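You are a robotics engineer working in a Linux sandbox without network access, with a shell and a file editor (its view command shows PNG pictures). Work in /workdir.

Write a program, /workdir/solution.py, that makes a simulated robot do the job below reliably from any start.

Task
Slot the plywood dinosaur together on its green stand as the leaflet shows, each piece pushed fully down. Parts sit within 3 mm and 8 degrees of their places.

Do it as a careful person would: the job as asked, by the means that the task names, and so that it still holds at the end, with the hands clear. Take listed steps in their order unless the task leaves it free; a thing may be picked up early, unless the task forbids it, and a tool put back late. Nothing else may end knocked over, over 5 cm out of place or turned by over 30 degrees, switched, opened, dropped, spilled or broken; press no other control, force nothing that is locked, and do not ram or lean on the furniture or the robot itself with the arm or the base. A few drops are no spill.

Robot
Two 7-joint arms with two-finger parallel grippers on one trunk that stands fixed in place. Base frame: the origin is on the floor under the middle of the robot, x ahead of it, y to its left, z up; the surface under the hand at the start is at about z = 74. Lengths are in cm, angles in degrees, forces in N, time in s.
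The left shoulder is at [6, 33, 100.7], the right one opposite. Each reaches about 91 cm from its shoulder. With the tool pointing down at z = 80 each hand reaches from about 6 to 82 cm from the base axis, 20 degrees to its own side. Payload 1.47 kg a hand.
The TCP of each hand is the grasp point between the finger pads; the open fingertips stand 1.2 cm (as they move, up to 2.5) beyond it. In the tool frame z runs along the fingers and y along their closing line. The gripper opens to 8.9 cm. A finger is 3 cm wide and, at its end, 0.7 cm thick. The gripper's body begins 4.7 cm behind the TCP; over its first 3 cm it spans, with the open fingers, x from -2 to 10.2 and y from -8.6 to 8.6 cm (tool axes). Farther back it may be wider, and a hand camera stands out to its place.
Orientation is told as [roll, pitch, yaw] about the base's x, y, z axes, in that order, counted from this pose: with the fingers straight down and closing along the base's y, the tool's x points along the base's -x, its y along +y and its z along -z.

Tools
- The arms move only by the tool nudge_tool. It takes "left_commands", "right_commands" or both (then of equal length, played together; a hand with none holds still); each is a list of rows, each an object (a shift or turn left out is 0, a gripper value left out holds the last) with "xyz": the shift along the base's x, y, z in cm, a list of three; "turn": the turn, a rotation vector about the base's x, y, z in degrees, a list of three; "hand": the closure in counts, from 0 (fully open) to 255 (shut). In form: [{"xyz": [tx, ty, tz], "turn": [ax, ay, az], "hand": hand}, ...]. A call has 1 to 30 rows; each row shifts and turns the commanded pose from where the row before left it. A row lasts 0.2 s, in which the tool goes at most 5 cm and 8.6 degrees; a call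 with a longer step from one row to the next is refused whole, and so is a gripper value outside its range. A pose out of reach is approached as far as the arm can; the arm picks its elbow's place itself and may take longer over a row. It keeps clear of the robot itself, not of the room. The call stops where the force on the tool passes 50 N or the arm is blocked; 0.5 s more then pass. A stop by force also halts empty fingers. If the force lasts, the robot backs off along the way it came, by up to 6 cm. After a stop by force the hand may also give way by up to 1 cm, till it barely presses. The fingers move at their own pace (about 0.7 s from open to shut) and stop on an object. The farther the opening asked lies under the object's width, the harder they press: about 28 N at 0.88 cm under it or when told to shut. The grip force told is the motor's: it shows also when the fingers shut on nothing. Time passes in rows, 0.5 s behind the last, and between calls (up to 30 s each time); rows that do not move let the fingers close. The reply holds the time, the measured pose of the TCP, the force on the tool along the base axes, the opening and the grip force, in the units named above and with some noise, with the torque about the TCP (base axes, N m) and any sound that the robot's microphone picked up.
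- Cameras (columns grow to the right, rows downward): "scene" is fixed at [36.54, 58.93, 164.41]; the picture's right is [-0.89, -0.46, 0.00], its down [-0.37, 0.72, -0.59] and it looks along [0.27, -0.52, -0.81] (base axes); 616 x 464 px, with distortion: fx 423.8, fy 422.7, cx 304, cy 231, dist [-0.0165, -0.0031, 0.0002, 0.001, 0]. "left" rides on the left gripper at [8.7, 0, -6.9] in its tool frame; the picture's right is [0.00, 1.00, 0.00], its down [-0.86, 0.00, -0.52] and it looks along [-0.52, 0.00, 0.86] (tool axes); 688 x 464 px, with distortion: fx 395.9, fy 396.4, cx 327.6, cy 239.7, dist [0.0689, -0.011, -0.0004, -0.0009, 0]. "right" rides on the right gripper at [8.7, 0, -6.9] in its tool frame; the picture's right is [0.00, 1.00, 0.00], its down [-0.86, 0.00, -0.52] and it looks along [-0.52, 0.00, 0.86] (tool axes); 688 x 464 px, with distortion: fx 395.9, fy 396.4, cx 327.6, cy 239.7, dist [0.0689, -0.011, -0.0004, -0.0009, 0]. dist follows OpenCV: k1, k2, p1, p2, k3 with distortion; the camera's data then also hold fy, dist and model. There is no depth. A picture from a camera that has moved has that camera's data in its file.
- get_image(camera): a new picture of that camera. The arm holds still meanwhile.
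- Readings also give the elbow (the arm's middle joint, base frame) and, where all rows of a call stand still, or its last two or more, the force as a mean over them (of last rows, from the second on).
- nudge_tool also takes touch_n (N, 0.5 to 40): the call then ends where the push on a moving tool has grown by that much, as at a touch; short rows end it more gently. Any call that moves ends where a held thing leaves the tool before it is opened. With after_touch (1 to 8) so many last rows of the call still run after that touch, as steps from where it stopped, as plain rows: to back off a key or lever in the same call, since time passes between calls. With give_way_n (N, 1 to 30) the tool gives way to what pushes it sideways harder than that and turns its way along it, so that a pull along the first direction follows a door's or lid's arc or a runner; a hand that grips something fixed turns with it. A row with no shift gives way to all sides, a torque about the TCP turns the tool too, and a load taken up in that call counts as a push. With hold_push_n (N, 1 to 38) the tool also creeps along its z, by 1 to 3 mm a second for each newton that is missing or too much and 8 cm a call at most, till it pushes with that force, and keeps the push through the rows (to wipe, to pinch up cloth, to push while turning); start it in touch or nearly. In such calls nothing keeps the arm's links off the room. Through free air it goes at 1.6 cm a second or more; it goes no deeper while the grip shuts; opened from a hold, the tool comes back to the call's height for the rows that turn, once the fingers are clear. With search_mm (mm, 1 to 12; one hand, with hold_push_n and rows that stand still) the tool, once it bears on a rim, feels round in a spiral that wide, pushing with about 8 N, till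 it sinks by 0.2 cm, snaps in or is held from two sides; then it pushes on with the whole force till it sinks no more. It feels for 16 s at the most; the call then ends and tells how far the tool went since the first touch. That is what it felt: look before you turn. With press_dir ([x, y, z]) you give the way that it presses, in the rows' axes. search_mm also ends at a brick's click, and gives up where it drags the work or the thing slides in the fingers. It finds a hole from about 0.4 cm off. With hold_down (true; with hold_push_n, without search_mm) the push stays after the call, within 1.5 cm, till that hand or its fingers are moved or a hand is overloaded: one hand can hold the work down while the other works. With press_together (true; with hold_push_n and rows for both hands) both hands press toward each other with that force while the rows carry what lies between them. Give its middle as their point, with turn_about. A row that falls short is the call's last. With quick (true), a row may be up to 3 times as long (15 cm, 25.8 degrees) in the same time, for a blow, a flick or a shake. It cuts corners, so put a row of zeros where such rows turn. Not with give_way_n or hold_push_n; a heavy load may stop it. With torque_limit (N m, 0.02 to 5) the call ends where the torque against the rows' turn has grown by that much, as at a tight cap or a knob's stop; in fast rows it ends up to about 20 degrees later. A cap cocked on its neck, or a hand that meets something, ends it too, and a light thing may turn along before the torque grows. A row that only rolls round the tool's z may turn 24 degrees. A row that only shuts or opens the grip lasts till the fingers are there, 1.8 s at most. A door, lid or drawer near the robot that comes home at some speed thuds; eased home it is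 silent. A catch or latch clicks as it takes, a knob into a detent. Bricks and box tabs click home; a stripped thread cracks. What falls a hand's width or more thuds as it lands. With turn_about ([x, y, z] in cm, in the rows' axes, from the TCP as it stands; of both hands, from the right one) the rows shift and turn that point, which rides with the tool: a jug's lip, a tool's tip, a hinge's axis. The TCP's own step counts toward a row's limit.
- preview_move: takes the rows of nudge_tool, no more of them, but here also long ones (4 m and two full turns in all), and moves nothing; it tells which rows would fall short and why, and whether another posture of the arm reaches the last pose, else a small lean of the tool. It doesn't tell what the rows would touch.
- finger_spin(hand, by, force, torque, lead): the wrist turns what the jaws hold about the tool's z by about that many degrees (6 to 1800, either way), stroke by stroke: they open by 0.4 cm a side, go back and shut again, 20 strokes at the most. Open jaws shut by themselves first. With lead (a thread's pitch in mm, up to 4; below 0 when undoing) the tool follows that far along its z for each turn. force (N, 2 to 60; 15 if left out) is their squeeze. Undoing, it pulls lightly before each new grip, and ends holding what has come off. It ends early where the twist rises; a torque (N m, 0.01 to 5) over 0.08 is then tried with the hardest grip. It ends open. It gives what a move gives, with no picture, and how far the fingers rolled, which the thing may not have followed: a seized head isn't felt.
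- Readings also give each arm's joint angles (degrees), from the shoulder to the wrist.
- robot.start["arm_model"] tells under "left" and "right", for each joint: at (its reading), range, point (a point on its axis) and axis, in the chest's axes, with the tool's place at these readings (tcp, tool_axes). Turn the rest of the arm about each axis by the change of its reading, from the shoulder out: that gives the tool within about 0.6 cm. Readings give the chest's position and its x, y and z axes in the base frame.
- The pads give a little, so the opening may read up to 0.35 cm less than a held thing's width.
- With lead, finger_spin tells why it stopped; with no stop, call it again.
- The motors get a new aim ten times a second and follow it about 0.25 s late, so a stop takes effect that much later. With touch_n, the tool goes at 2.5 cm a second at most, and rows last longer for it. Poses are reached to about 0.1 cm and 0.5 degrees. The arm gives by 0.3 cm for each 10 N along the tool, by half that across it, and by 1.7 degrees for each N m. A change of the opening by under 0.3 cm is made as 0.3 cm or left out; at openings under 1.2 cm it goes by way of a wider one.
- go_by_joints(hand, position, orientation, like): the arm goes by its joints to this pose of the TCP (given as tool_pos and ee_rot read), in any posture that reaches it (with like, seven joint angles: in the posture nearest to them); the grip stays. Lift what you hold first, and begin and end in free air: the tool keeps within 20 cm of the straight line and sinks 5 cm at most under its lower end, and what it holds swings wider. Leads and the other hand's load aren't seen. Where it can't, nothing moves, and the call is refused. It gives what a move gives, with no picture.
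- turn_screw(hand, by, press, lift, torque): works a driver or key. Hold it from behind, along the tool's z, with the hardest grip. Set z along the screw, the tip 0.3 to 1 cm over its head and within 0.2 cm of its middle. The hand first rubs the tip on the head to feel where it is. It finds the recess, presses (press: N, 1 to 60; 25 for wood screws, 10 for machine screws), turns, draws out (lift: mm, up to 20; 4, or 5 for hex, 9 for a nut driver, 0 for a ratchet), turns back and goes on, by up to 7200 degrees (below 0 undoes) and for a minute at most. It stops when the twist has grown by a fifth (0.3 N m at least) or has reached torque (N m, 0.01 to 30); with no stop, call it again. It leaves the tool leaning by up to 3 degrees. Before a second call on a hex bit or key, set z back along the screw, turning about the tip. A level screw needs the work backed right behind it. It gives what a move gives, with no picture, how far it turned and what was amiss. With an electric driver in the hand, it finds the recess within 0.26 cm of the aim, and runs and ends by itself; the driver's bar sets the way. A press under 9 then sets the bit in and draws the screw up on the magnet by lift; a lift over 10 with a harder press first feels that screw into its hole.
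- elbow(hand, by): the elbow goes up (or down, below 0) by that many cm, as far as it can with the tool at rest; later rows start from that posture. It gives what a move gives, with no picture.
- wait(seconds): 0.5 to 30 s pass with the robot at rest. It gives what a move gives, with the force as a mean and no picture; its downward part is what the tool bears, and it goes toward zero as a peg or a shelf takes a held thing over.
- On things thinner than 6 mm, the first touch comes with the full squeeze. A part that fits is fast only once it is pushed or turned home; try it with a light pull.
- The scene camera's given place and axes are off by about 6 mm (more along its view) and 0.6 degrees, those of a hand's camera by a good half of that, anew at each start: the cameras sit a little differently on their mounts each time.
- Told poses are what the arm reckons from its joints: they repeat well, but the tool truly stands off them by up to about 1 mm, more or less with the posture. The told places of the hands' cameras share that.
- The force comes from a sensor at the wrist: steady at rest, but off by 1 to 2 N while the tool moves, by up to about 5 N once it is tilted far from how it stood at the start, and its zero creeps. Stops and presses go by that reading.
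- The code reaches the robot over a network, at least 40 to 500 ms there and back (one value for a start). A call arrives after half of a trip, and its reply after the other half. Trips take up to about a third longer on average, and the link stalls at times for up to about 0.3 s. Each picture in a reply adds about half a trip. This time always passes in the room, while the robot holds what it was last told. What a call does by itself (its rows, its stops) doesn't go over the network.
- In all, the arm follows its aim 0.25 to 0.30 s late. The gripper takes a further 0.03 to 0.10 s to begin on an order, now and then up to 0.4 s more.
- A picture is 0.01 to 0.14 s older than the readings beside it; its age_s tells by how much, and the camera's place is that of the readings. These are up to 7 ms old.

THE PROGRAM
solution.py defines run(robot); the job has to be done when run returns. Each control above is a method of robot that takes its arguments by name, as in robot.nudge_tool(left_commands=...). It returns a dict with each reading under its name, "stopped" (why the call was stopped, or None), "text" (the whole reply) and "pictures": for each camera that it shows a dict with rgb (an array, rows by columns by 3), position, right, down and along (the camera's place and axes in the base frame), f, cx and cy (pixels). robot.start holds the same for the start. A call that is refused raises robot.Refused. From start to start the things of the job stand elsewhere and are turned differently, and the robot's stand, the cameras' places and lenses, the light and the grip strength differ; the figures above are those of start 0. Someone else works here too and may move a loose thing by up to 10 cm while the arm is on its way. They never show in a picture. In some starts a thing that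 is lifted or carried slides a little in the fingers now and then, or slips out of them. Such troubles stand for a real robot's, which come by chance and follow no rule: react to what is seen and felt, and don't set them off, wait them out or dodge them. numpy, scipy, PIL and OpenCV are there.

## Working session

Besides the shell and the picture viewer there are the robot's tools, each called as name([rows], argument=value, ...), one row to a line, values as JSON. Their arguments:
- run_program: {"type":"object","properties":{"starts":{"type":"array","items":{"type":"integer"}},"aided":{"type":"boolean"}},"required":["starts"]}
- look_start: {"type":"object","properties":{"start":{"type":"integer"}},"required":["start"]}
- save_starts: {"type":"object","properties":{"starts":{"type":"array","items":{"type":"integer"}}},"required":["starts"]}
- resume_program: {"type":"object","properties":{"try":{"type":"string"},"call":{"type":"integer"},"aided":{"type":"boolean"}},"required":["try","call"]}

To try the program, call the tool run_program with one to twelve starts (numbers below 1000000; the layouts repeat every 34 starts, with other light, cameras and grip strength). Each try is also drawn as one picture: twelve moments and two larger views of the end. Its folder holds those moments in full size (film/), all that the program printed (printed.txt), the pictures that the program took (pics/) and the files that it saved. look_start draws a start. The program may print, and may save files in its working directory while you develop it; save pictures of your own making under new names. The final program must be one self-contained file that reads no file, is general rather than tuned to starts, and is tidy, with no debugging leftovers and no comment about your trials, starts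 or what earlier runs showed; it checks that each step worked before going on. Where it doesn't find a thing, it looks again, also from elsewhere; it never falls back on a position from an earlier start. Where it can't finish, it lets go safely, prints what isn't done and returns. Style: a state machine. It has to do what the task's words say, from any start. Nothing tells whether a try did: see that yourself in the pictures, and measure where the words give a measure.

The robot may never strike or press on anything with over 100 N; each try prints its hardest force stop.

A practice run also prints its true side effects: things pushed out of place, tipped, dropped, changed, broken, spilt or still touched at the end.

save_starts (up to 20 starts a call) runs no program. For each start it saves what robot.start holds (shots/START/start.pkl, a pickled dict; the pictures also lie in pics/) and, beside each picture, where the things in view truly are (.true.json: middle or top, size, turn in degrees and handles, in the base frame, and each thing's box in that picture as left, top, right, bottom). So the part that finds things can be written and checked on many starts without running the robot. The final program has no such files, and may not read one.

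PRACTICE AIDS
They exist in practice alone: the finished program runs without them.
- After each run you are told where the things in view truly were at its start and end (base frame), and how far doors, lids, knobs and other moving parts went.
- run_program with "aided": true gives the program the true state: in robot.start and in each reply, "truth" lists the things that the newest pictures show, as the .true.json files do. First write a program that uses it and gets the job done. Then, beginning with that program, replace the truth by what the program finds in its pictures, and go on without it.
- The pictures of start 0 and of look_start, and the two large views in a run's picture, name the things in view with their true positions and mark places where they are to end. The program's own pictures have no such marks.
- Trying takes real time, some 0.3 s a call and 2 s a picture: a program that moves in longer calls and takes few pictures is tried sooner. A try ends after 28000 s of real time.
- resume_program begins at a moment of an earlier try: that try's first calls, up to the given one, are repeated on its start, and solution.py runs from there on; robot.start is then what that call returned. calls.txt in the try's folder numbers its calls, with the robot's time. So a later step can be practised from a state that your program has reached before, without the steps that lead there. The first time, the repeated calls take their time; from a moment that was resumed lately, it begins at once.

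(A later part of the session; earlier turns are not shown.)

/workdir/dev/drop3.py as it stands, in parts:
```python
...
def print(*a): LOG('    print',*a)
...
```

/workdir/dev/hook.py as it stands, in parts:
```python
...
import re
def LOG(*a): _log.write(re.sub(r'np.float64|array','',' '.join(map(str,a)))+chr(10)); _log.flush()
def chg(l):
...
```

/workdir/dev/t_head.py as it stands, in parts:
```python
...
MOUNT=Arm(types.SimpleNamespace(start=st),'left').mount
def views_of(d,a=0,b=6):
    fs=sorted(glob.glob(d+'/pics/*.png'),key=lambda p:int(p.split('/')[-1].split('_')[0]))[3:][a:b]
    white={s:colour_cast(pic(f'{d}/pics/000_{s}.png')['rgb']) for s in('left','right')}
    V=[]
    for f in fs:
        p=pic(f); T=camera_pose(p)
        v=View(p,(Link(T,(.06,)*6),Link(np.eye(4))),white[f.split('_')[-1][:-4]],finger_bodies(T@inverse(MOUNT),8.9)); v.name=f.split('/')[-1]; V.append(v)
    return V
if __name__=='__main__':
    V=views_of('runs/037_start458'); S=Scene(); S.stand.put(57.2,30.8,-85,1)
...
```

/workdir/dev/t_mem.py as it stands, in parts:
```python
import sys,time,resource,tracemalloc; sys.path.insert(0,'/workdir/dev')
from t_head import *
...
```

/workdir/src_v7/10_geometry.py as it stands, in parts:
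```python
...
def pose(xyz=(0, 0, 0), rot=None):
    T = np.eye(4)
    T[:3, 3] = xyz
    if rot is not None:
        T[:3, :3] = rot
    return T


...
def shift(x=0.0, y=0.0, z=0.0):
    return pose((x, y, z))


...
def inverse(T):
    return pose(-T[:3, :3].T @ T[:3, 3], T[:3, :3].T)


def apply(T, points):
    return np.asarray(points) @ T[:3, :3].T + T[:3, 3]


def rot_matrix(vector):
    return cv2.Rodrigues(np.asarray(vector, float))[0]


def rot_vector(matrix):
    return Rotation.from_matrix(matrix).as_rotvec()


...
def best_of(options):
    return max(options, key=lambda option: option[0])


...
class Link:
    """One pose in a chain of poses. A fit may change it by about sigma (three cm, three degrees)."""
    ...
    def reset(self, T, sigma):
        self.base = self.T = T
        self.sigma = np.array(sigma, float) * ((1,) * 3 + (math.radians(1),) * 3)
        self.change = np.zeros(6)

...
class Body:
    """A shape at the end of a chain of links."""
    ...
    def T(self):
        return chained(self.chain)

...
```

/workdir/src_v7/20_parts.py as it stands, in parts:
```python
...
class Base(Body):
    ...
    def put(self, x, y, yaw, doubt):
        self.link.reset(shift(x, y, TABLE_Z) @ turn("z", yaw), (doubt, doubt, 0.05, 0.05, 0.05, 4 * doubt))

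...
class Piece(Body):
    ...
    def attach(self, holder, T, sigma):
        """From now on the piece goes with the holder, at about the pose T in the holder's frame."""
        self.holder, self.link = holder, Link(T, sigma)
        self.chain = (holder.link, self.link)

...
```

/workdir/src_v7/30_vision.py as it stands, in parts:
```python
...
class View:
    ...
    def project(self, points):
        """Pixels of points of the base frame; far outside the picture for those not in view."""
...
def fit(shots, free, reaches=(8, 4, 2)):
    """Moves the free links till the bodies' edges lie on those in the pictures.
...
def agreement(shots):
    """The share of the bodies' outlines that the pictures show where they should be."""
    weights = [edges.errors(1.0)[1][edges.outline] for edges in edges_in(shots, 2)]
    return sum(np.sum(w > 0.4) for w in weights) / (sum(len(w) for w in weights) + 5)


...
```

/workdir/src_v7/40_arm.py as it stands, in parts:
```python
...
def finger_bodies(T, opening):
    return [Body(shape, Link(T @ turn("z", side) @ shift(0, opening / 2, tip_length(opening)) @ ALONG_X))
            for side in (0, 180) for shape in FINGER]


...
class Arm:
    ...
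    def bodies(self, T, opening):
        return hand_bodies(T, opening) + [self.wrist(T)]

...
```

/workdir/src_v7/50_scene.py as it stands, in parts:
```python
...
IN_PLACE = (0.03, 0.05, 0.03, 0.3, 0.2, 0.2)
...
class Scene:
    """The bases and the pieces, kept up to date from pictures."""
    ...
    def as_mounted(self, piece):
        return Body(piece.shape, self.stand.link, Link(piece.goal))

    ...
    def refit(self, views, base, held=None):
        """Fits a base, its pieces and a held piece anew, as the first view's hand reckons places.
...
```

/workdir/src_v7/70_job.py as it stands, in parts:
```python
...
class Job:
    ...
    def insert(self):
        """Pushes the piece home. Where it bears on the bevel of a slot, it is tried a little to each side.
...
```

run_program(starts=[474], aided=true)

```text
start 474: the program ran to its end; ended at 952 s after 606 calls; force stops 0; side effects: none; picture: runs/042_start474/film.png
truly, at the start (base frame, cm): dinosaur stand middle [70.7, 19.6, 75.3], turned -104.0 degrees; dinosaur backbone middle [47.7, 17.1, 78.8], turned -100.0 degrees; front legs piece middle [69.7, 50.6, 82.1], turned -111.0 degrees; hind legs piece middle [72.5, -11.8, 82.2], turned -76.0 degrees; dinosaur rib middle [67.2, 44.1, 79.6], turned -111.0 degrees; dinosaur rib middle [70.9, 53.9, 80.3], turned -111.0 degrees; dinosaur rib middle [74.3, -18.6, 80.7], turned -76.0 degrees; dinosaur rib middle [70.8, -5.0, 80.5], turned -76.0 degrees; dinosaur rib middle [68.4, 47.4, 80.0], turned -111.0 degrees; dinosaur rib middle [75.1, -22.0, 79.1], turned -76.0 degrees; dinosaur rib middle [73.4, 60.5, 78.6], turned -111.0 degrees; dinosaur rib middle [71.7, -8.4, 78.1], turned -76.0 degrees; neck frill middle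 [73.4, -15.2, 79.0], turned -76.0 degrees; horns piece middle [72.1, 57.2, 78.8], turned -111.0 degrees; grooved batten middle [47.7, 17.0, 75.1], turned -100.0 degrees; slotted parts block middle [73.0, -13.5, 75.1], turned -76.0 degrees
truly, at the end (base frame, cm): dinosaur stand middle [70.7, 19.6, 75.3], turned -104.0 degrees; dinosaur backbone middle [70.8, 19.8, 87.2], turned -104.0 degrees; front legs piece middle [72.4, 26.0, 82.1], turned -104.0 degrees; hind legs piece middle [68.9, 12.5, 82.2], turned -104.0 degrees; dinosaur rib middle [73.1, 28.7, 86.9], turned -105.0 degrees; dinosaur rib middle [71.7, 23.3, 87.7], turned -104.0 degrees; dinosaur rib middle [71.0, 20.6, 87.8], turned 76.0 degrees; dinosaur rib middle [70.3, 17.9, 87.8], turned -105.0 degrees; dinosaur rib middle [69.6, 15.2, 88.1], turned -105.0 degrees; dinosaur rib middle [68.2, 9.8, 87.1], turned 75.0 degrees; dinosaur rib middle [67.5, 7.1, 86.1], turned -104.0 degrees; dinosaur rib middle [66.8, 4.3, 85.2], turned -104.0 degrees; neck frill middle [73.8, 31.5, 88.6], turned 75.0 degrees; horns piece middle [74.5, 34.2, 88.0], turned -104.0 degrees; slotted parts block middle [70.3, 52.3, 75.1], turned -111.0 degrees
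Setback: the piece slipped out of the right hand.
All pieces are mounted.
```

```bash
cd /workdir && cp keep/solution_v7.py solution.py; python3 dev/sum.py 042 | cut -c1-150 | head -30; grep -E "INSERT|mounts" runs/042_start474/log.txt | cut -c1-170 | head -24
```

```text
== runs/042_start474
  314 carry | TROUBLE the piece slipped out of the right hand
  381 search | found pink rib block [72. -8. 78.] tilt 0 err 0.1
  414 insert | INSERT pink rib right stand [-0.27]
   end 606 report frill left stand cost
    mounts [([-0.42,  0.33,  0.14, -0.26,  0.38,  0.19]), ([ 0.07,  0.01,  0.1 , -0.4 ,  0.07, -0.2 ])] [([  70.86,   19.68, -104.18]), ([ 47.75,  17.01, -99.68]), ([70.3
    INSERT front legs [-0.    0.04  0.03 -0.16  0.21  0.14] shorts [0.04] 
    INSERT hind legs [-0.06  0.09  0.   -0.06 -0.08 -0.17] shorts [0.08] 
    INSERT backbone [-0.08  0.02 -0.04  0.06  0.05 -0.68] shorts [0.02] 
    INSERT orange rib [-0.04 -0.01 -0.07  0.04  0.11  0.02] shorts [-0.] 
    INSERT red rib [-0.04 -0.05  0.03  0.01  0.11 -0.19] shorts [-0.05] 
    INSERT teal rib [-0.02  0.05  0.01  0.02 -0.03 -0.04] shorts [0.05] 
    INSERT green rib [ 0.04  0.01 -0.06  0.08 -0.34  0.09] shorts [0.01] 
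    INSERT yellow rib [ 0.05  0.05  0.01  0.04  0.15 -0.25] shorts [0.05] 
    INSERT yellow rib [ 0.03 -0.01 -0.05  0.07  0.26  0.04] shorts [-0.01] 
    mounts [([-0.41,  0.34,  0.13, -0.23,  0.32,  0.19]), ([ 0.05,  0.  ,  0.1 , -0.41,  0.07, -0.21])] [([  70.88,   19.68, -104.21]), ([ 47.79,  17.01, -99.74]), ([70.3
    INSERT pink rib [-0.08 -0.28 -0.01 -0.06  0.22  0.04] shorts [-0.27] NOTE
    INSERT purple rib [-0.06 -0.04 -0.09 -0.11  0.34 -0.06] shorts [-0.04] 
    INSERT blue rib [-0.05  0.08 -0.02 -0.16 -0.08  0.32] shorts [0.09] 
    INSERT blue rib [ 0.02  0.02  0.   -0.1   0.16  0.13] shorts [0.02] 
    INSERT horns [-0.04 -0.21  0.12  0.1   0.2  -0.35] shorts [-0.22] 
    INSERT frill [-0.03  0.07  0.   -0.05 -0.29 -0.11] shorts [0.07] 
    INSERT frill [ 0.03 -0.   -0.05 -0.3  -0.18  0.02] shorts [-0.] 
```

```bash
cd /workdir && export OMP_NUM_THREADS=1 OPENBLAS_NUM_THREADS=1; cat > dev/t_474.py <<'P'
import sys; sys.path.insert(0,'/workdir/dev')
from t_head import *
np.set_printoptions(precision=2,suppress=True)
six=lambda T:np.r_[T[:3,3],np.degrees(rot_vector(T[:3,:3]))]
d='runs/041_start474'
fs=sorted(glob.glob(d+'/pics/*.png'),key=lambda p:int(p.split('/')[-1].split('_')[0]))[3:]; N=[int(f.split('/')[-1].split('_')[0]) for f in fs]
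me={'left':Link(pose([-0.42,0.33,0.14],rot_matrix(np.radians([-0.26,0.38,0.19])))),'right':Link(pose([0.07,0.01,0.1],rot_matrix(np.radians([-0.4,0.07,-0.2]))))}
def get(n):
    v=views_of(d,N.index(n),N.index(n)+1)[0]; v.chain=(v.chain[0],me[v.name.split('_')[1][:-4]]); v.tool=v.chain[0].T@inverse(MOUNT); return v
S=Scene()
for b,pl in zip(S.bases,((70.86,19.68,-104.18),(47.75,17.01,-99.68),(70.35,52.3,-111),(73,-13.5,-76))): b.put(*pl,.5); b.found=True
for p in S.pieces[:6]: p.attach(S.stand,p.goal,IN_PLACE)
G=S.pieces[6]
if __name__=='__main__':
  ims=[]
  for a in(286,306,377,386,397):
    L,R=get(a),get(a+1); L.blinds=R.blinds=finger_bodies(L.tool,.5)+R.blinds; G.holder=None
    ag=S.refit([L,R],S.stand); home=S.as_mounted(G).T
    print(a,'agree',round(ag,2),np.array(S.stand.place),'tool in goal frame',apply(inverse(home),L.tool[:3,3]),'tool y',inverse(home)[:3,:3]@L.tool[:3,1])
    row=[]
    for v in(L,R):
        c=v.project(apply(home,(0,9.5,0))).astype(int); im=cv2.imread(f'{d}/pics/{v.name}'); im=cv2.getRectSubPix(im,(104,200),tuple(map(float,c)))
        row.append(cv2.resize(np.uint8(255*(im/255)**.7),None,fx=3,fy=3,interpolation=cv2.INTER_CUBIC))
    ims.append(np.vstack(row))
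  cv2.imwrite('view/g474.png',np.hstack(ims))
P
python3 dev/t_474.py; python3 - <<'P'
import glob
fs=sorted((int(f.split('/')[-1].split('_')[0]) for f in glob.glob('runs/041_start474/pics/*.png')))[3:]
L=[l.split() for l in open('runs/041_start474/calls.txt')]; I=[i for i,l in enumerate(L) if l[3]=='get_image']
for a,b in((287,306),(378,386),(387,395)):
    print(a,L[I[fs.index(a)]][0],[f'{L[i][3][:2]}{float(L[i][1])-float(L[i-1][1]):.1f}' for i in range(I[fs.index(a)]+1,I[fs.index(b)])])
P
```

```text
286 agree 0.86 [  70.86   19.69 -104.18] tool in goal frame [-0.63 19.2  -0.07] tool y [0. 0. 1.]
306 agree 0.39 [  70.84   19.71 -104.13] tool in goal frame [-0.65 19.28  0.06] tool y [0. 0. 1.]
377 agree 0.55 [  70.86   19.65 -104.21] tool in goal frame [-0.69 19.86  0.01] tool y [-0.   -0.01  1.  ]
386 agree 0.52 [  70.87   19.66 -104.18] tool in goal frame [-0.69 19.94 -0.08] tool y [ 0. -0.  1.]
397 agree 0.55 [  70.84   19.65 -104.17] tool in goal frame [-0.71 24.74 -0.05] tool y [ 0. -0.  1.]
287 253 ['nu2.6', 'nu3.9', 'nu1.2', 'nu0.8', 'nu1.7', 'nu0.8', 'nu1.7', 'nu1.6', 'nu1.8', 'nu0.7', 'nu1.8', 'nu0.8', 'nu1.7', 'nu2.8', 'nu0.8', 'nu0.8', 'go2.4']
378 339 ['nu2.6', 'nu1.8', 'nu1.3', 'nu1.4', 'nu0.8', 'nu0.8', 'go2.1']
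387 348 ['nu2.4', 'nu1.9', 'nu1.3', 'nu1.4', 'nu1.4', 'nu1.2']
```

View /workdir/view/g474.png

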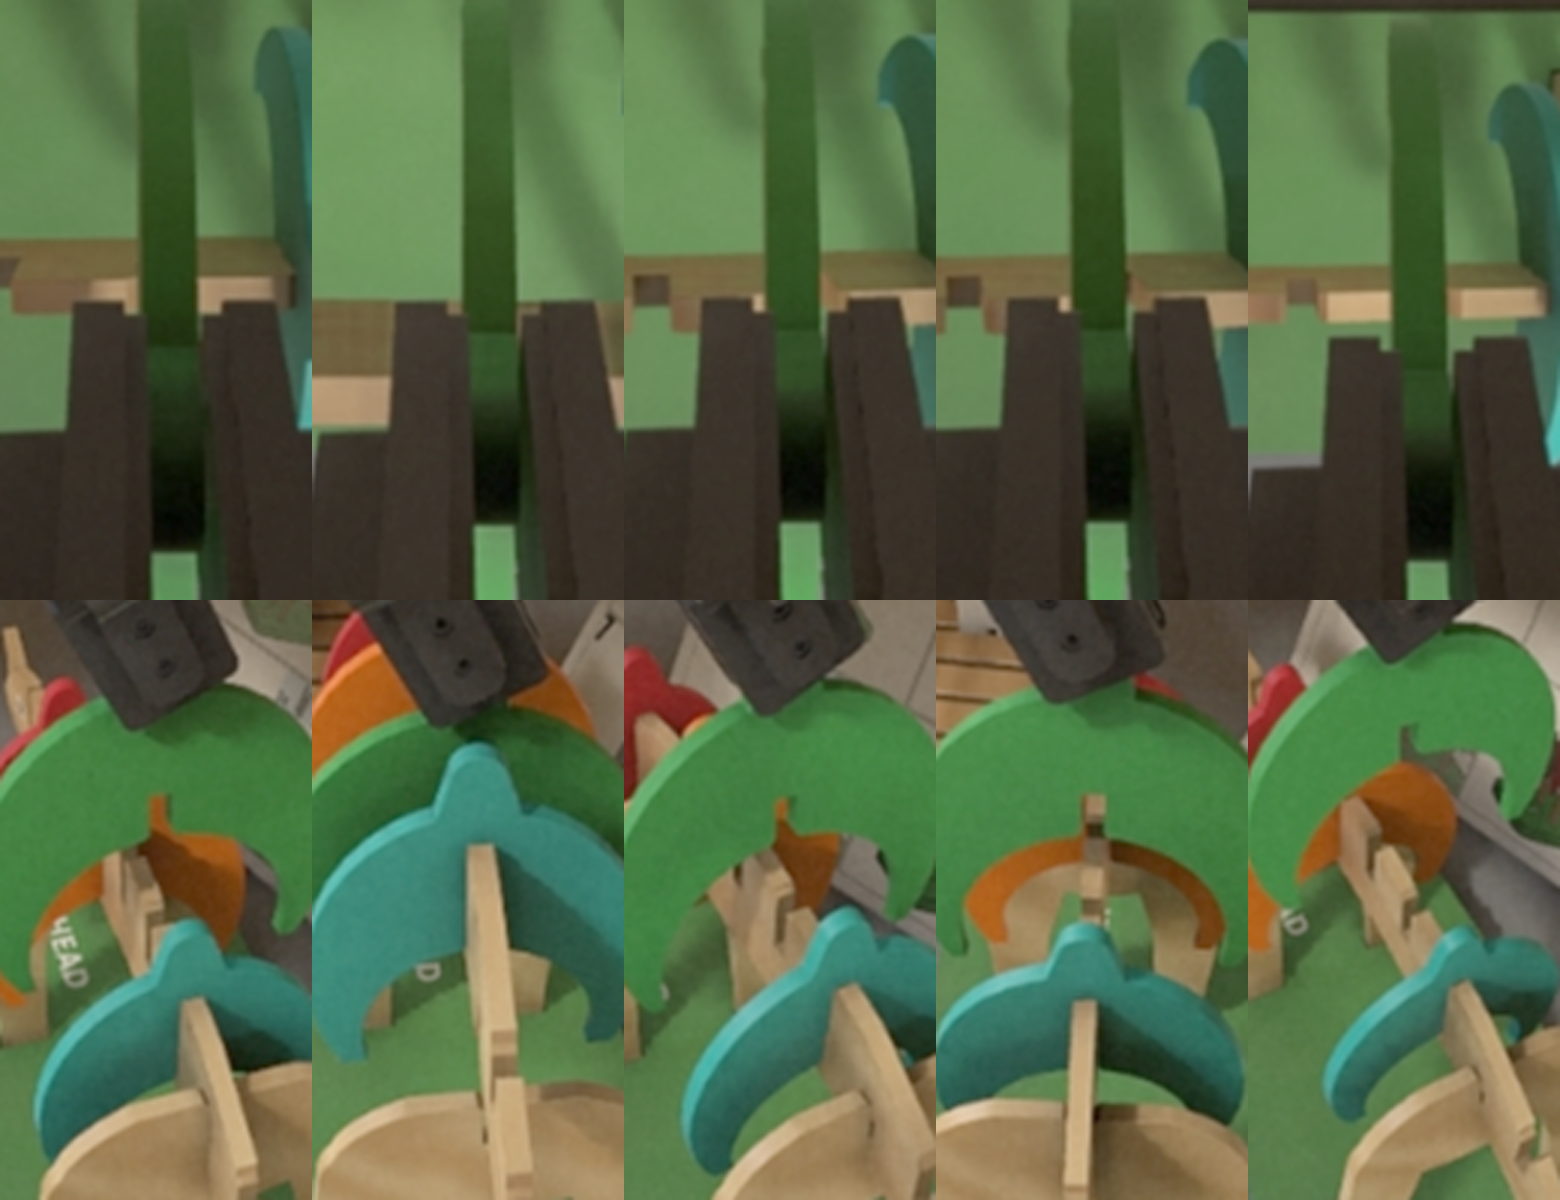

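```bash
cd /workdir && export OMP_NUM_THREADS=1 OPENBLAS_NUM_THREADS=1; cat > /tmp/g2.py <<'P'
import sys; sys.path.insert(0,'/workdir/dev')
from t_474 import *
def best(V,bodies,link,starts,sigma,others):
    o=[]
    for T in starts:
        link.reset(T,sigma); sh=[(v,bodies,others) for v in V]; fit(sh,[link],(10,6,3,2)); link.reset(link.T,sigma); fit(sh,[link],(3,2)); o.append((agreement(sh),link.T))
    return o
home=S.as_mounted(G).T
for a in(286,306,377):
    L,R=get(a),get(a+1); L.blinds=R.blinds=finger_bodies(L.tool,.5)+R.blinds; G.holder=None
    k=Link(np.eye(4)); gb=Body(G.shape,k); oth=S.bodies()
    if a!=286:
        up=Link(np.eye(4)); grp=[Body(p.shape,up,Link(shift(z=-13)@p.goal)) for p in S.pieces[2:6]]
        sc,U=best_of(best([L,R],grp,up,[S.stand.T@shift(z=13+z) for z in ((5.5,6,6.5,7) if a==306 else (0,.7,1.4,2))],(.5,.5,.5,3,3,2),S.pieces[:2])); up.reset(U,(0,)*6); oth=grp
        print(a,'backbone',round(sc,2),six(inverse(S.stand.T@shift(z=13))@U))
    o=best([L,R],[gb],k,[shift(z=z)@home for z in(6.2,6.6,7,7.4)],(.3,.3,.1,1,1,3),oth); sc,T=best_of(o)
    print(a,'rib',[(round(s,2),round((inverse(home)@t)[1,3],2)) for s,t in o],six(inverse(home)@T),'tcp in rib',apply(inverse(T),L.tool[:3,3]))
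    if a==306: print('   rel. to lifted backbone',six(inverse(U@shift(z=-13)@G.goal)@T))
P
python3 /tmp/g2.py | sed 's/np.float64//g'; grep -A12 "PLAN green" runs/042_start474/log.txt | cut -c1-150 | head -20
```

```text
286 rib [((0.94), (7.08)), ((0.94), (7.08)), ((0.94), (7.08)), ((0.94), (7.08))] [ 0.01  7.08 -0.02 -0.42  0.12 -0.17] tcp in rib [-0.69 12.11  0.02]
306 backbone 0.86 [ 0.18 -0.12  5.83  0.14 -1.98 -0.96]
306 rib [((0.88), (6.54)), ((0.88), (6.54)), ((0.88), (6.54)), ((0.88), (6.54))] [-0.21  6.54  0.16 -0.7  -0.18 -0.94] tcp in rib [-0.65 12.73  0.03]
   rel. to lifted backbone [-0.08  0.65 -0.16  1.26  0.79 -1.07]
377 backbone 0.8 [0.34 0.03 1.52 0.19 5.03 0.12]
377 rib [((0.92), (7.12)), ((0.92), (7.12)), ((0.92), (7.12)), ((0.92), (7.12))] [ 0.    7.12  0.04  0.02 -0.1  -0.44] tcp in rib [-0.76 12.73  0.03]
  PLAN green rib left stand cost 3.9 w0.6 at [0.4 9.7] dir [-0.5 -0.9 -0. ]
[216 338s] pick
    refit ['222_left'] block 0.96 [ 0.07  0.01 -0.02 -0.01  0.01  0.03]
    grasp left 0.6 0.6 [0.8, 0.5, 0.4] lean 30
[226 357s] carry
    refit ['230_left'] stand 0.87 [ 0.03  0.03 -0.03 -0.01 -0.02 -0.05]
[230 360s] align
    refit ['234_left', '235_right'] stand 0.88 [-0.05 -0.01  0.   -0.02  0.01  0.03] ('cam', ([-0.07, -0.01,  0.07,  0.02, -0.  ,  0.01]))
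    refit_piece ['234_left', '235_right'] [(0.87), (0.95)] [ 0.21 -0.42 -0.02  0.09 -0.01  1.36]
    refit_piece ['234_left', '235_right'] [(0.85), (0.95)] [ 0.01 -0.02 -0.01  0.06  0.03  0.09]
    refit_piece ['234_left', '235_right'] [(0.85), (0.95)] [ 0.   -0.   -0.01  0.03  0.03  0.02]
    NOTE slid green rib 0.6 err 0.2
    refit ['234_left', '235_right'] stand 0.88 [ 0.   -0.    0.   -0.02  0.01 -0.  ] ('cam', ([-0.07, -0.01,  0.06,  0.03,  0.  ,  0.01]))
```

```bash
cd /workdir && md5sum solution.py keep/solution_v7.py && wc -l src/* && cat build.sh && cat src/70_job.py
```

```text
94ba089dce42886e60bdb028137e1155  solution.py
94ba089dce42886e60bdb028137e1155  keep/solution_v7.py
    13 src/00_head.py
   216 src/10_geometry.py
   198 src/20_parts.py
   177 src/30_vision.py
   258 src/40_arm.py
   274 src/50_scene.py
   167 src/55_search.py
    74 src/58_grips.py
   250 src/60_plan.py
   471 src/70_job.py
  2098 total
#!/bin/bash
cd /workdir; cat src/*.py "$@" > solution.py
mkdir -p /tmp/smoke && cd /tmp/smoke && python3 - <<'P'
import runpy,pickle,ast,builtins,dis,types
g=runpy.run_path('/workdir/solution.py')
def walk(c):
    for i in dis.get_instructions(c):
        if i.opname in('LOAD_GLOBAL',) and i.argval not in g and not hasattr(builtins,i.argval) and i.argval not in('SPY','JOB','SHORT'): print('undefined',i.argval,c.co_name)
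    for k in c.co_consts:
        if isinstance(k,types.CodeType): walk(k)
walk(compile(open('/workdir/solution.py').read(),'s','exec'))
class R:
    start=pickle.load(open('/workdir/shots/0/start.pkl','rb'))
    class Refused(Exception): pass
    def nudge_tool(s,**k): raise SystemExit('smoke ok')
g['run'](R())
P


# ---------------------------------------------------------------- the job

SURVEY_POINTS = ((60, -20), (45, -5), (42, 25), (60, 20), (80, 20), (60, 52))
MOST_SETBACKS, MOST_GRIPS = 8, 20
# A piece that stops up to BEVELS short of home bears on the bevel of a slot.
BEVELS, SIDESTEP = 2.15, 0.14


class Job:
    """The state machine. Each state does one step, checks it, and returns the next state."""

    def __init__(self, robot):
        self.robot = robot
        self.arms = left, right = Arm(robot, "left"), Arm(robot, "right")
        left.other, right.other = right, left
        self.scene = Scene()
        self.plan = None
        self.views, self.tried = [], []
        self.fewest_unmounted = len(self.scene.pieces)
        self.setbacks = self.grips = self.jams = 0

    def run(self):
        state = self.get_ready
        while state:
            try:
                state = state()
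            except (Trouble, self.robot.Refused) as trouble:
                state = self.recover(trouble)

    def recover(self, trouble):
        print(f"Setback: {trouble}.")
        self.setbacks += 1
        self.views = []
        for piece in self.scene.pieces:
            if piece.holder in self.arms and not piece.holder.holding:
                piece.lose()
        if self.setbacks <= MOST_SETBACKS:
            return self.withdraw
        return self.set_down if self.setbacks <= MOST_SETBACKS + 2 else self.report

    # States that find things

    def get_ready(self):
        for arm in self.arms:
            arm.rise(max(0.5, self.resting(arm)[2, 3] - arm.T[2, 3]))
            self.rest(arm)
        return self.survey

    def withdraw(self):
        for arm in self.arms:
            if not arm.holding and gap(arm.T, self.resting(arm))[0] > 2:
                arm.set_opening(min(max(arm.opening + 0.4, RELEASE_OPENING), FULL_OPENING))
                arm.advance(-STANDOFF, step=1.5)
        return self.examine if self.load() else self.survey

    def survey(self):
        scene, self.views = self.scene, []
        for x, y in SURVEY_POINTS:
            self.views += self.look_at(np.array([x, y, TABLE_Z]), 50, [(180, 25), (None, 60)])
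        for base in scene.bases:
            if not (base.found and scene.agreement(self.views, base) > 0.6 or scene.find_base(self.views, base) or base.found):
                raise Trouble(f"the {base.name} was not found")
        return self.take_stock

    def take_stock(self):
        """Looks closely at each base: for the cameras' mounts, the bases' places and the pieces on them."""
        scene = self.scene
        views = {base: self.look_around(apply(base.link.T, (0, 0, 4)))
                 for base in sorted(scene.bases, key=lambda base: -base.place[1])}
        wide, close = self.views, sum(views.values(), [])
        shots = scene.shots(wide, scene.bases) + [shot for base in views for shot in scene.shots(views[base], [base])]
        self.views = wide + close
        cameras = [arm.mount_error for arm in self.arms] + [view.chain[0] for view in self.views]
        fit(shots, cameras + [base.link for base in scene.bases], (8, 5, 3))
        for base in scene.bases:
            scene.pin_down(views[base], base)
        fit(shots, cameras + [base.link for base in scene.bases], (5, 3))
        scene.orient_stand(self.views)
        scene.find_leaflet(wide)
        for piece in sorted(scene.pieces, key=lambda piece: -piece.shape.radius):
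            if not piece.link:
                scene.find_stored(close, piece)
        resting = scene.bodies(without=[self.load()])
        fit(scene.shots(self.views, resting), cameras + [body.link for body in resting], (3, 2))
        for arm in self.arms:
            arm.mount_error.reset(arm.mount_error.T, (0.08,) * 6)
        if not scene.backdrop:
            scene.note_backdrop(self.views)
        if not self.load():
            scene.forget_missing(self.views, scene.pieces)
        return self.choose

    def search(self):
        scene = self.scene
        piece = next(piece for piece in scene.pieces if not piece.holder)
        _, T = Search(scene, self.views, piece).on_table(piece.last_seen)
        point = apply(T, piece.shape.middle)
        views = sorted(self.views + self.look_around(point), key=lambda view: view.distance(point))
        closer = Search(scene, views[:8], piece)
        score, T = best_of([closer.fitted(T, LOOSE), closer.on_table(point)])
        if score < FOUND:
            raise Trouble(f"the {piece.name} was not found")
        scene.note_found(piece, T)
        return self.choose

    def examine(self):
        """Lifts the held piece clear of what is below, and finds how it hangs in the fingers."""
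        piece = self.load()
        arm = piece.holder
        for _ in range(3):
            planner, grip = self.planner_for(arm)
            self.follow(arm, planner.route(arm, arm.T, arm.T, grip) or [arm.T], step=2)
            views = [arm.look()]
            if arm.holds_faces() or self.scene.agreement(views, piece) < AGREES:
                self.post_watcher(arm.other, piece.middle, piece.T[:3, 2])
                views = self.look_with_both(arm)
            if self.scene.find_in_hand(views, piece) < 1.5:
                break
        return self.choose if self.views else self.survey

    # States that decide

    def choose(self):
        scene = self.scene
        if self.grips > MOST_GRIPS:
            return self.set_down
        if self.load():
            return self.choose_seat
        if any(not piece.holder for piece in scene.pieces):
            return self.search
        if scene.loose():
            return self.gather
        if not scene.unmounted():
            return self.inspect
        piece, *later = scene.unmounted()
        for other in later * (piece is scene.backbone):
            planner = Planner(scene, self.arms, other)
            self.plan = planner.is_under_backbone(other.T, margin=0.8) and planner.relay(planner.top_holds(), other.T)
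            if self.plan:
                return self.pick
        planner = Planner(scene, self.arms, piece)
        self.plan = planner.easiest(planner.top_holds(), piece.T)
        if not self.plan:
            raise Trouble(f"no hand can fetch the {piece.name}")
        return self.pick

    def choose_seat(self):
        """A held piece goes onto the dinosaur, or else into a groove or the other hand for a new grip."""
        piece = self.load()
        planner, grip = self.planner_for(piece.holder)
        holds = [(piece.holder, grip)]
        is_due = piece is self.scene.unmounted()[0] and self.jams < 3
        self.plan = planner.easiest(holds) if is_due else planner.relay(holds)
        return self.carry if self.plan else self.hand_over

    # States that take hold of a piece

    def pick(self):
        _, piece, arm, grip, _, _ = self.plan
        self.rest(arm.other)
        self.travel(arm, piece.T @ grip.T)
        arm.set_opening(grip.opening)
        views = [arm.look()]
        if self.scene.refit(views, piece.holder) < AGREES:
            raise Trouble(f"the {piece.name} is no longer where it was")
        target = upright(piece.T) @ grip.T
        self.come_down(arm, pose(self.scene.lean(views, piece)) @ target)
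        arm.settle(target, (0, 0, 0))
        self.take(arm, piece, upright(piece.T), grip)
        if not arm.rise(2, touch_n=10):
            raise Trouble(f"the {piece.name} sticks in its groove")
        return self.carry

    def gather(self):
        """Takes up a piece that lies loose."""
        piece = self.scene.loose()[0]
        found = self.reach_for(piece, Planner(self.scene, self.arms, piece).rescues(self.tried))
        if not found:
            return self.drag
        arm, grip, way_out = found
        lengthening = tip_length(grip.width) - tip_length(grip.opening)
        target = piece.T @ grip.T @ shift(z=lengthening)
        arm.settle(target @ shift(z=-STANDOFF), (0, 0, STANDOFF))
        arm.move(target @ shift(z=0.6 * (grip.width > PLY)), step=0.25, touch_n=3)
        if (inverse(arm.T) @ target)[2, 3] > 0.4:
            raise Trouble(f"the fingers met something beside the {piece.name}")
        if lengthening > 0.3:
            arm.advance(0.15 - lengthening)
        self.take(arm, piece, piece.T, grip)
        if not arm.move(pose(way_out) @ arm.T, touch_n=8):
            arm.move(target, touch_n=3)
            arm.let_go(grip.opening)
            raise Trouble(f"the {piece.name} is caught")
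        return self.examine

    def drag(self):
        """Slides a loose piece that no hand can take up to where one can."""
        piece = self.scene.loose()[0]
        found = self.reach_for(piece, Planner(self.scene, self.arms, piece).drags(self.tried))
        if not found:
            raise Trouble(f"no hand can get at the {piece.name}")
        arm, press, by = found
        self.grips += 1
        outward = piece.T[:3, 2] * np.sign(press.T[2, 3])
        arm.move(piece.T @ press.T, pose(-1.5 * outward) @ piece.T @ press.T, step=0.25, touch_n=3)
        arm.rise(-0.2)
        arm.move(pose(by) @ arm.T, step=0.5, touch_n=10)
        arm.move(pose(outward) @ arm.T, pose(outward) @ arm.T @ shift(z=-STANDOFF), step=1)
        piece.attach(piece.holder, pose(by) @ piece.T, AT_REST)
        piece.lose()
        return self.survey

    def hand_over(self):
        scene, piece = self.scene, self.load()
        giver, taker = piece.holder, piece.holder.other
        planner, held = self.planner_for(giver)
        grip = planner.second_grip(giver, taker)
        if not grip:
            raise Trouble(f"the {piece.name} offers no grip to the other hand")
        taker.set_opening(FULL_OPENING)
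        for T in planner.meetings(giver, taker, grip)[:24:3]:
            self.rest(taker)
            if self.swing(giver, T @ held.T) and self.swing(taker, T @ grip.T @ shift(z=-12)):
                if taker.can_follow([T @ grip.T]):
                    break
        else:
            raise Trouble("the hands cannot meet")
        for standoff in (STANDOFF, 0):
            piece.attach(giver, piece.link.T, LOOSE)
            if scene.refit_piece(self.look_with_both(taker), piece) < AGREES:
                raise Trouble(f"the {piece.name} is not seen in the hand")
            taker.set_opening(grip.opening + 0.6)
            target = piece.T @ grip.T @ shift(z=-standoff)
            if not taker.move(target @ shift(z=1 - STANDOFF), target, touch_n=5):
                raise Trouble(f"the {taker.side} hand ran into the {piece.name}")
            taker.settle(target, (0, 0, 0))
        self.take(taker, piece, piece.T, grip)
        giver.let_go(min(giver.opening + 1, FULL_OPENING))
        giver.advance(-2 * STANDOFF, step=1.5)
        self.rest(giver)
        return self.choose

    # States that put a piece in its seat

    def carry(self):
        _, _, arm, _, holder, _ = self.plan
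        self.rest(arm.other)
        self.travel(arm, shift(z=self.stroke() + HOVER) @ self.aim())
        if self.scene.refit([arm.look()], holder) < AGREES:
            raise Trouble(f"the {holder.name} is no longer where it was")
        return self.align

    def align(self):
        _, piece, arm, _, holder, _ = self.plan
        self.come_down(arm, shift(z=self.stroke() + HOVER) @ self.aim())
        self.post_watcher(arm.other, apply(piece.T, (0, 1, 0)), piece.T[:3, 2])
        views = self.look_with_both(arm)
        self.scene.refit(views, holder)
        self.scene.find_in_hand(views, piece)
        if self.scene.refit(views, holder, held=piece) < AGREES:
            raise Trouble(f"the {holder.name} is no longer where it was")
        if self.scene.agreement(views, piece) < AGREES:
            raise Trouble(f"the {piece.name} is not seen in the hand")
        return self.insert

    def insert(self):
        """Pushes the piece home. Where it bears on the bevel of a slot, it is tried a little to each side.
        One that still stops short may have slid in the fingers, so it is drawn back and looked at again."""
        _, piece, arm, _, _, _ = self.plan
        target = self.aim()
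        entry = shift(z=self.stroke() + 0.5) @ target
        arm.move(entry, step=1)
        arm.settle(entry, apply(piece.link.T, (0, 1, 0)))
        short = arm.push_down(target[2, 3] + HOME, 5)
        for side in ((0, 0, 0), (1, 0, 0), (-1, 0, 0), (0, 0, 1), (0, 0, -1)):
            if 0 < short < BEVELS:
                aside = piece.T[:3, :3] @ side * SIDESTEP * (1 + self.jams % 3)
                arm.move(shift(*aside[:2], short + HOME + 0.2) @ target)
                short = arm.push_down(target[2, 3] + HOME, 11)
        if -1 < short <= 0:
            return self.release
        self.jams += 1
        arm.rise(self.stroke() + HOVER - short, step=1)
        if self.jams % 3 == 0:
            raise Trouble(f"the {piece.name} did not go in")
        return self.align

    def release(self):
        _, piece, arm, _, holder, seat = self.plan
        scene = self.scene
        arm.let_go(RELEASE_OPENING)
        piece.attach(holder, seat, IN_PLACE if holder is scene.stand else IN_GROOVE)
        arm.rise(piece.bite + 3, step=1)
        views = self.look_with_both(arm)
        scene.refit(views, holder)
        if scene.forget_missing(views, [piece]):
            raise Trouble(f"the {piece.name} is not seen in its seat")
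        if len(scene.unmounted()) < self.fewest_unmounted:
            self.fewest_unmounted -= 1
            self.setbacks, self.grips, self.tried = 0, 0, []
        return self.choose

    # States that end the job

    def inspect(self):
        scene = self.scene
        views = self.look_around(apply(scene.stand.T, (0, 0, 10)))
        if scene.refit(views, scene.stand) < AGREES:
            raise Trouble("the stand is no longer where it was")
        if scene.forget_missing(views, scene.pieces):
            raise Trouble("not every piece is seen in its place")
        return self.set_down

    def set_down(self):
        """Lays what a hand still holds on the clearest spot between the bases, and takes both hands away."""
        piece = self.load()
        if piece:
            arm = piece.holder
            planner, grip = self.planner_for(arm)
            self.rest(arm.other)
            targets = (pose(spot, self.resting(arm)[:3, :3]) for spot in planner.clear_spots())
            if self.setbacks <= MOST_SETBACKS + 1:
                self.travel(arm, next((T for T in targets if arm.reaches(T) and planner.route(arm, T, T, grip)), arm.T))
            arm.rise(TABLE_Z - arm.T[2, 3], touch_n=3)
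            arm.let_go(min(arm.opening + 1.5, FULL_OPENING))
            piece.lose()
        for arm in self.arms:
            self.rest(arm)
        return self.report

    def report(self):
        undone = ", ".join(piece.name for piece in self.scene.unmounted())
        print(f"Not mounted: {undone}." if undone else "All pieces are mounted.")

    # Helpers

    def load(self):
        return next((piece for piece in self.scene.pieces if piece.holder in self.arms), None)

    def planner_for(self, arm):
        """A planner for the arm's ways, and the grip that it has on its load, if any."""
        load = self.load() if arm.holding else None
        return Planner(self.scene, self.arms, load), load and Grip(0, inverse(load.link.T))

    def aim(self):
        """The tool's pose at which the held piece is in its seat."""
        _, piece, _, _, holder, seat = self.plan
        return holder.link.T @ seat @ inverse(piece.link.T)

    def stroke(self):
        return self.scene.stroke(self.plan.piece, self.plan.holder)

    def reach_for(self, piece, options):
        """Brings a hand before a loose piece, by the first option that the joints allow. Returns that option, if any."""
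        for arm in self.arms:
            self.rest(arm)
        for arm, grip, way in itertools.islice(options, 30):
            if arm.has_posture_for(piece.T @ grip.T):
                self.tried.append(piece.T @ grip.T)
                self.travel(arm, piece.T @ grip.T @ shift(z=-STANDOFF))
                arm.set_opening(grip.opening)
                self.come_down(arm, piece.T @ grip.T @ shift(z=-STANDOFF))
                self.scene.refit_piece([arm.look()], piece)
                return arm, grip, way
        return None

    def take(self, arm, piece, T, grip):
        """Shuts the fingers on the piece, which is at the pose T."""
        self.grips += 1
        held = inverse(arm.T) @ T
        if not arm.grasp(grip.width):
            arm.set_opening(grip.opening)
            raise Trouble(f"the fingers missed the {piece.name}")
        piece.attach(arm, clamped(held) if grip.width == PLY else held, IN_HAND)
        self.jams = 0

    # Moving about

    @staticmethod
    def resting(arm):
        return shift(arm.shoulder[0] + 48, arm.shoulder[1] + 22 * arm.sign, TABLE_Z + 36) @ turn("z", 180) @ DOWN

    @staticmethod
    def follow(arm, poses, **options):
        if max(gap(arm.T, poses[-1])) > 0.6 and not arm.move(*poses, **options):
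            raise Trouble(f"the {arm.side} hand was stopped on its way")

    @staticmethod
    def come_down(arm, target):
        arm.move(shift(z=arm.T[2, 3] - target[2, 3]) @ target)
        if not arm.move(target, touch_n=6):
            raise Trouble(f"the {arm.side} hand met something on its way down")

    def travel(self, arm, target):
        """Goes over everything to a pose straight above the target: by a straight way where the joints allow it."""
        planner, grip = self.planner_for(arm)
        route = planner.route(arm, arm.T, target, grip)
        above = route or planner.route(arm, target, target, grip)
        if not above:
            raise Trouble(f"the {arm.side} hand does not reach its aim")
        if route and arm.joints[5] > 25:
            self.follow(arm, route[:1], step=2)
            if arm.can_follow(route):
                self.follow(arm, route)
        if (max(gap(arm.T, above[-1])) > 1.5 or arm.is_wound_up()) and not self.swing(arm, above[-1]):
            self.follow(arm, planner.route(arm, arm.T, target, grip) or [arm.T])
            if math.dist(arm.T[:2, 3], target[:2, 3]) > 1.5 or gap(arm.T, target)[1] > 3:
                raise Trouble(f"the {arm.side} hand did not get to its aim")

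    def swing(self, arm, target):
        """Goes to a target in free air by the joints, high over everything; False where it can't."""
        planner, grip = self.planner_for(arm)
        start, end = planner.aloft(arm, arm.T, grip), planner.aloft(arm, target, grip)
        self.follow(arm, planner.route(arm, arm.T, start, grip) or [start])
        straight = planner.aloft(arm, pointing_down(start), grip)
        if not (arm.move_by_joints(end) or gap(start, straight)[1] > 30 and arm.move_by_joints(straight)
                and arm.move_by_joints(end)):
            return False
        self.follow(arm, planner.route(arm, end, target, grip) or [target])
        return True

    def rest(self, arm):
        if math.dist(arm.T[:2, 3], self.resting(arm)[:2, 3]) > 2 and not self.swing(arm, self.resting(arm)):
            self.travel(arm, self.resting(arm))

    # Looking

    def look_at(self, point, distance, sights):
        """A free hand's view of the point from the first sight that it reaches, in a list that is else empty.
        A sight is a heading (None: from the shoulder) and a tilt; each setback brings other headings."""
        arm = min(self.arms, key=lambda arm: (arm.holding, math.dist(arm.shoulder, point)))
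        self.rest(arm.other)
        for heading, tilt in sights:
            heading = bearing(point - arm.shoulder) + 180 if heading is None else heading
            target = arm.sighting(point, distance, heading + (0, 15, -15)[self.setbacks % 3], tilt)
            if arm.reaches(target, spare=1) and self.swing(arm, target):
                arm.set_opening(FULL_OPENING)
                return [arm.look()]
        return []

    def look_around(self, point):
        arm = min(self.arms, key=lambda arm: (arm.holding, math.dist(arm.shoulder, point)))
        ahead = bearing(point - arm.shoulder) + 180
        sides = ([(90, 0), (ahead + 45, 60)], [(ahead, 30)], [(ahead, 0), (ahead, 60)], [(270, 0), (ahead - 45, 60)])
        return [view for sights in sides for view in self.look_at(point, 36, sights)]

    def post_watcher(self, watcher, point, normal):
        """Brings the free hand's camera to where it sees the face of the held piece."""
        ahead = bearing(point - watcher.shoulder)
        options = []
        for swing, tilt, distance in itertools.product(range(-40, 41, 10), (65, 75), (30, 36, 42, 50, 60)):
            target = watcher.sighting(point, distance, ahead + swing + 180, tilt)
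            askew = abs(wrap(2 * (ahead + swing - bearing(normal)))) / 2
            if watcher.reaches(target, spare=5) and watcher.room(target) > 18:
                options.append(((askew / 30) ** 2 + (swing / 40) ** 2 + distance / 10 - tilt / 20, target))
        watcher.set_opening(FULL_OPENING)
        for _, target in by_cost(options)[self.setbacks % 3 + self.jams % 3:16:2]:
            if gap(watcher.T, target)[0] < 3 or self.swing(watcher, target):
                break

    @staticmethod
    def look_with_both(arm):
        views = [arm.look(), arm.other.look()]
        views[0].blinds = views[1].blinds = views[0].blinds + views[1].blinds
        return views


def run(robot):
    Job(robot).run()
```

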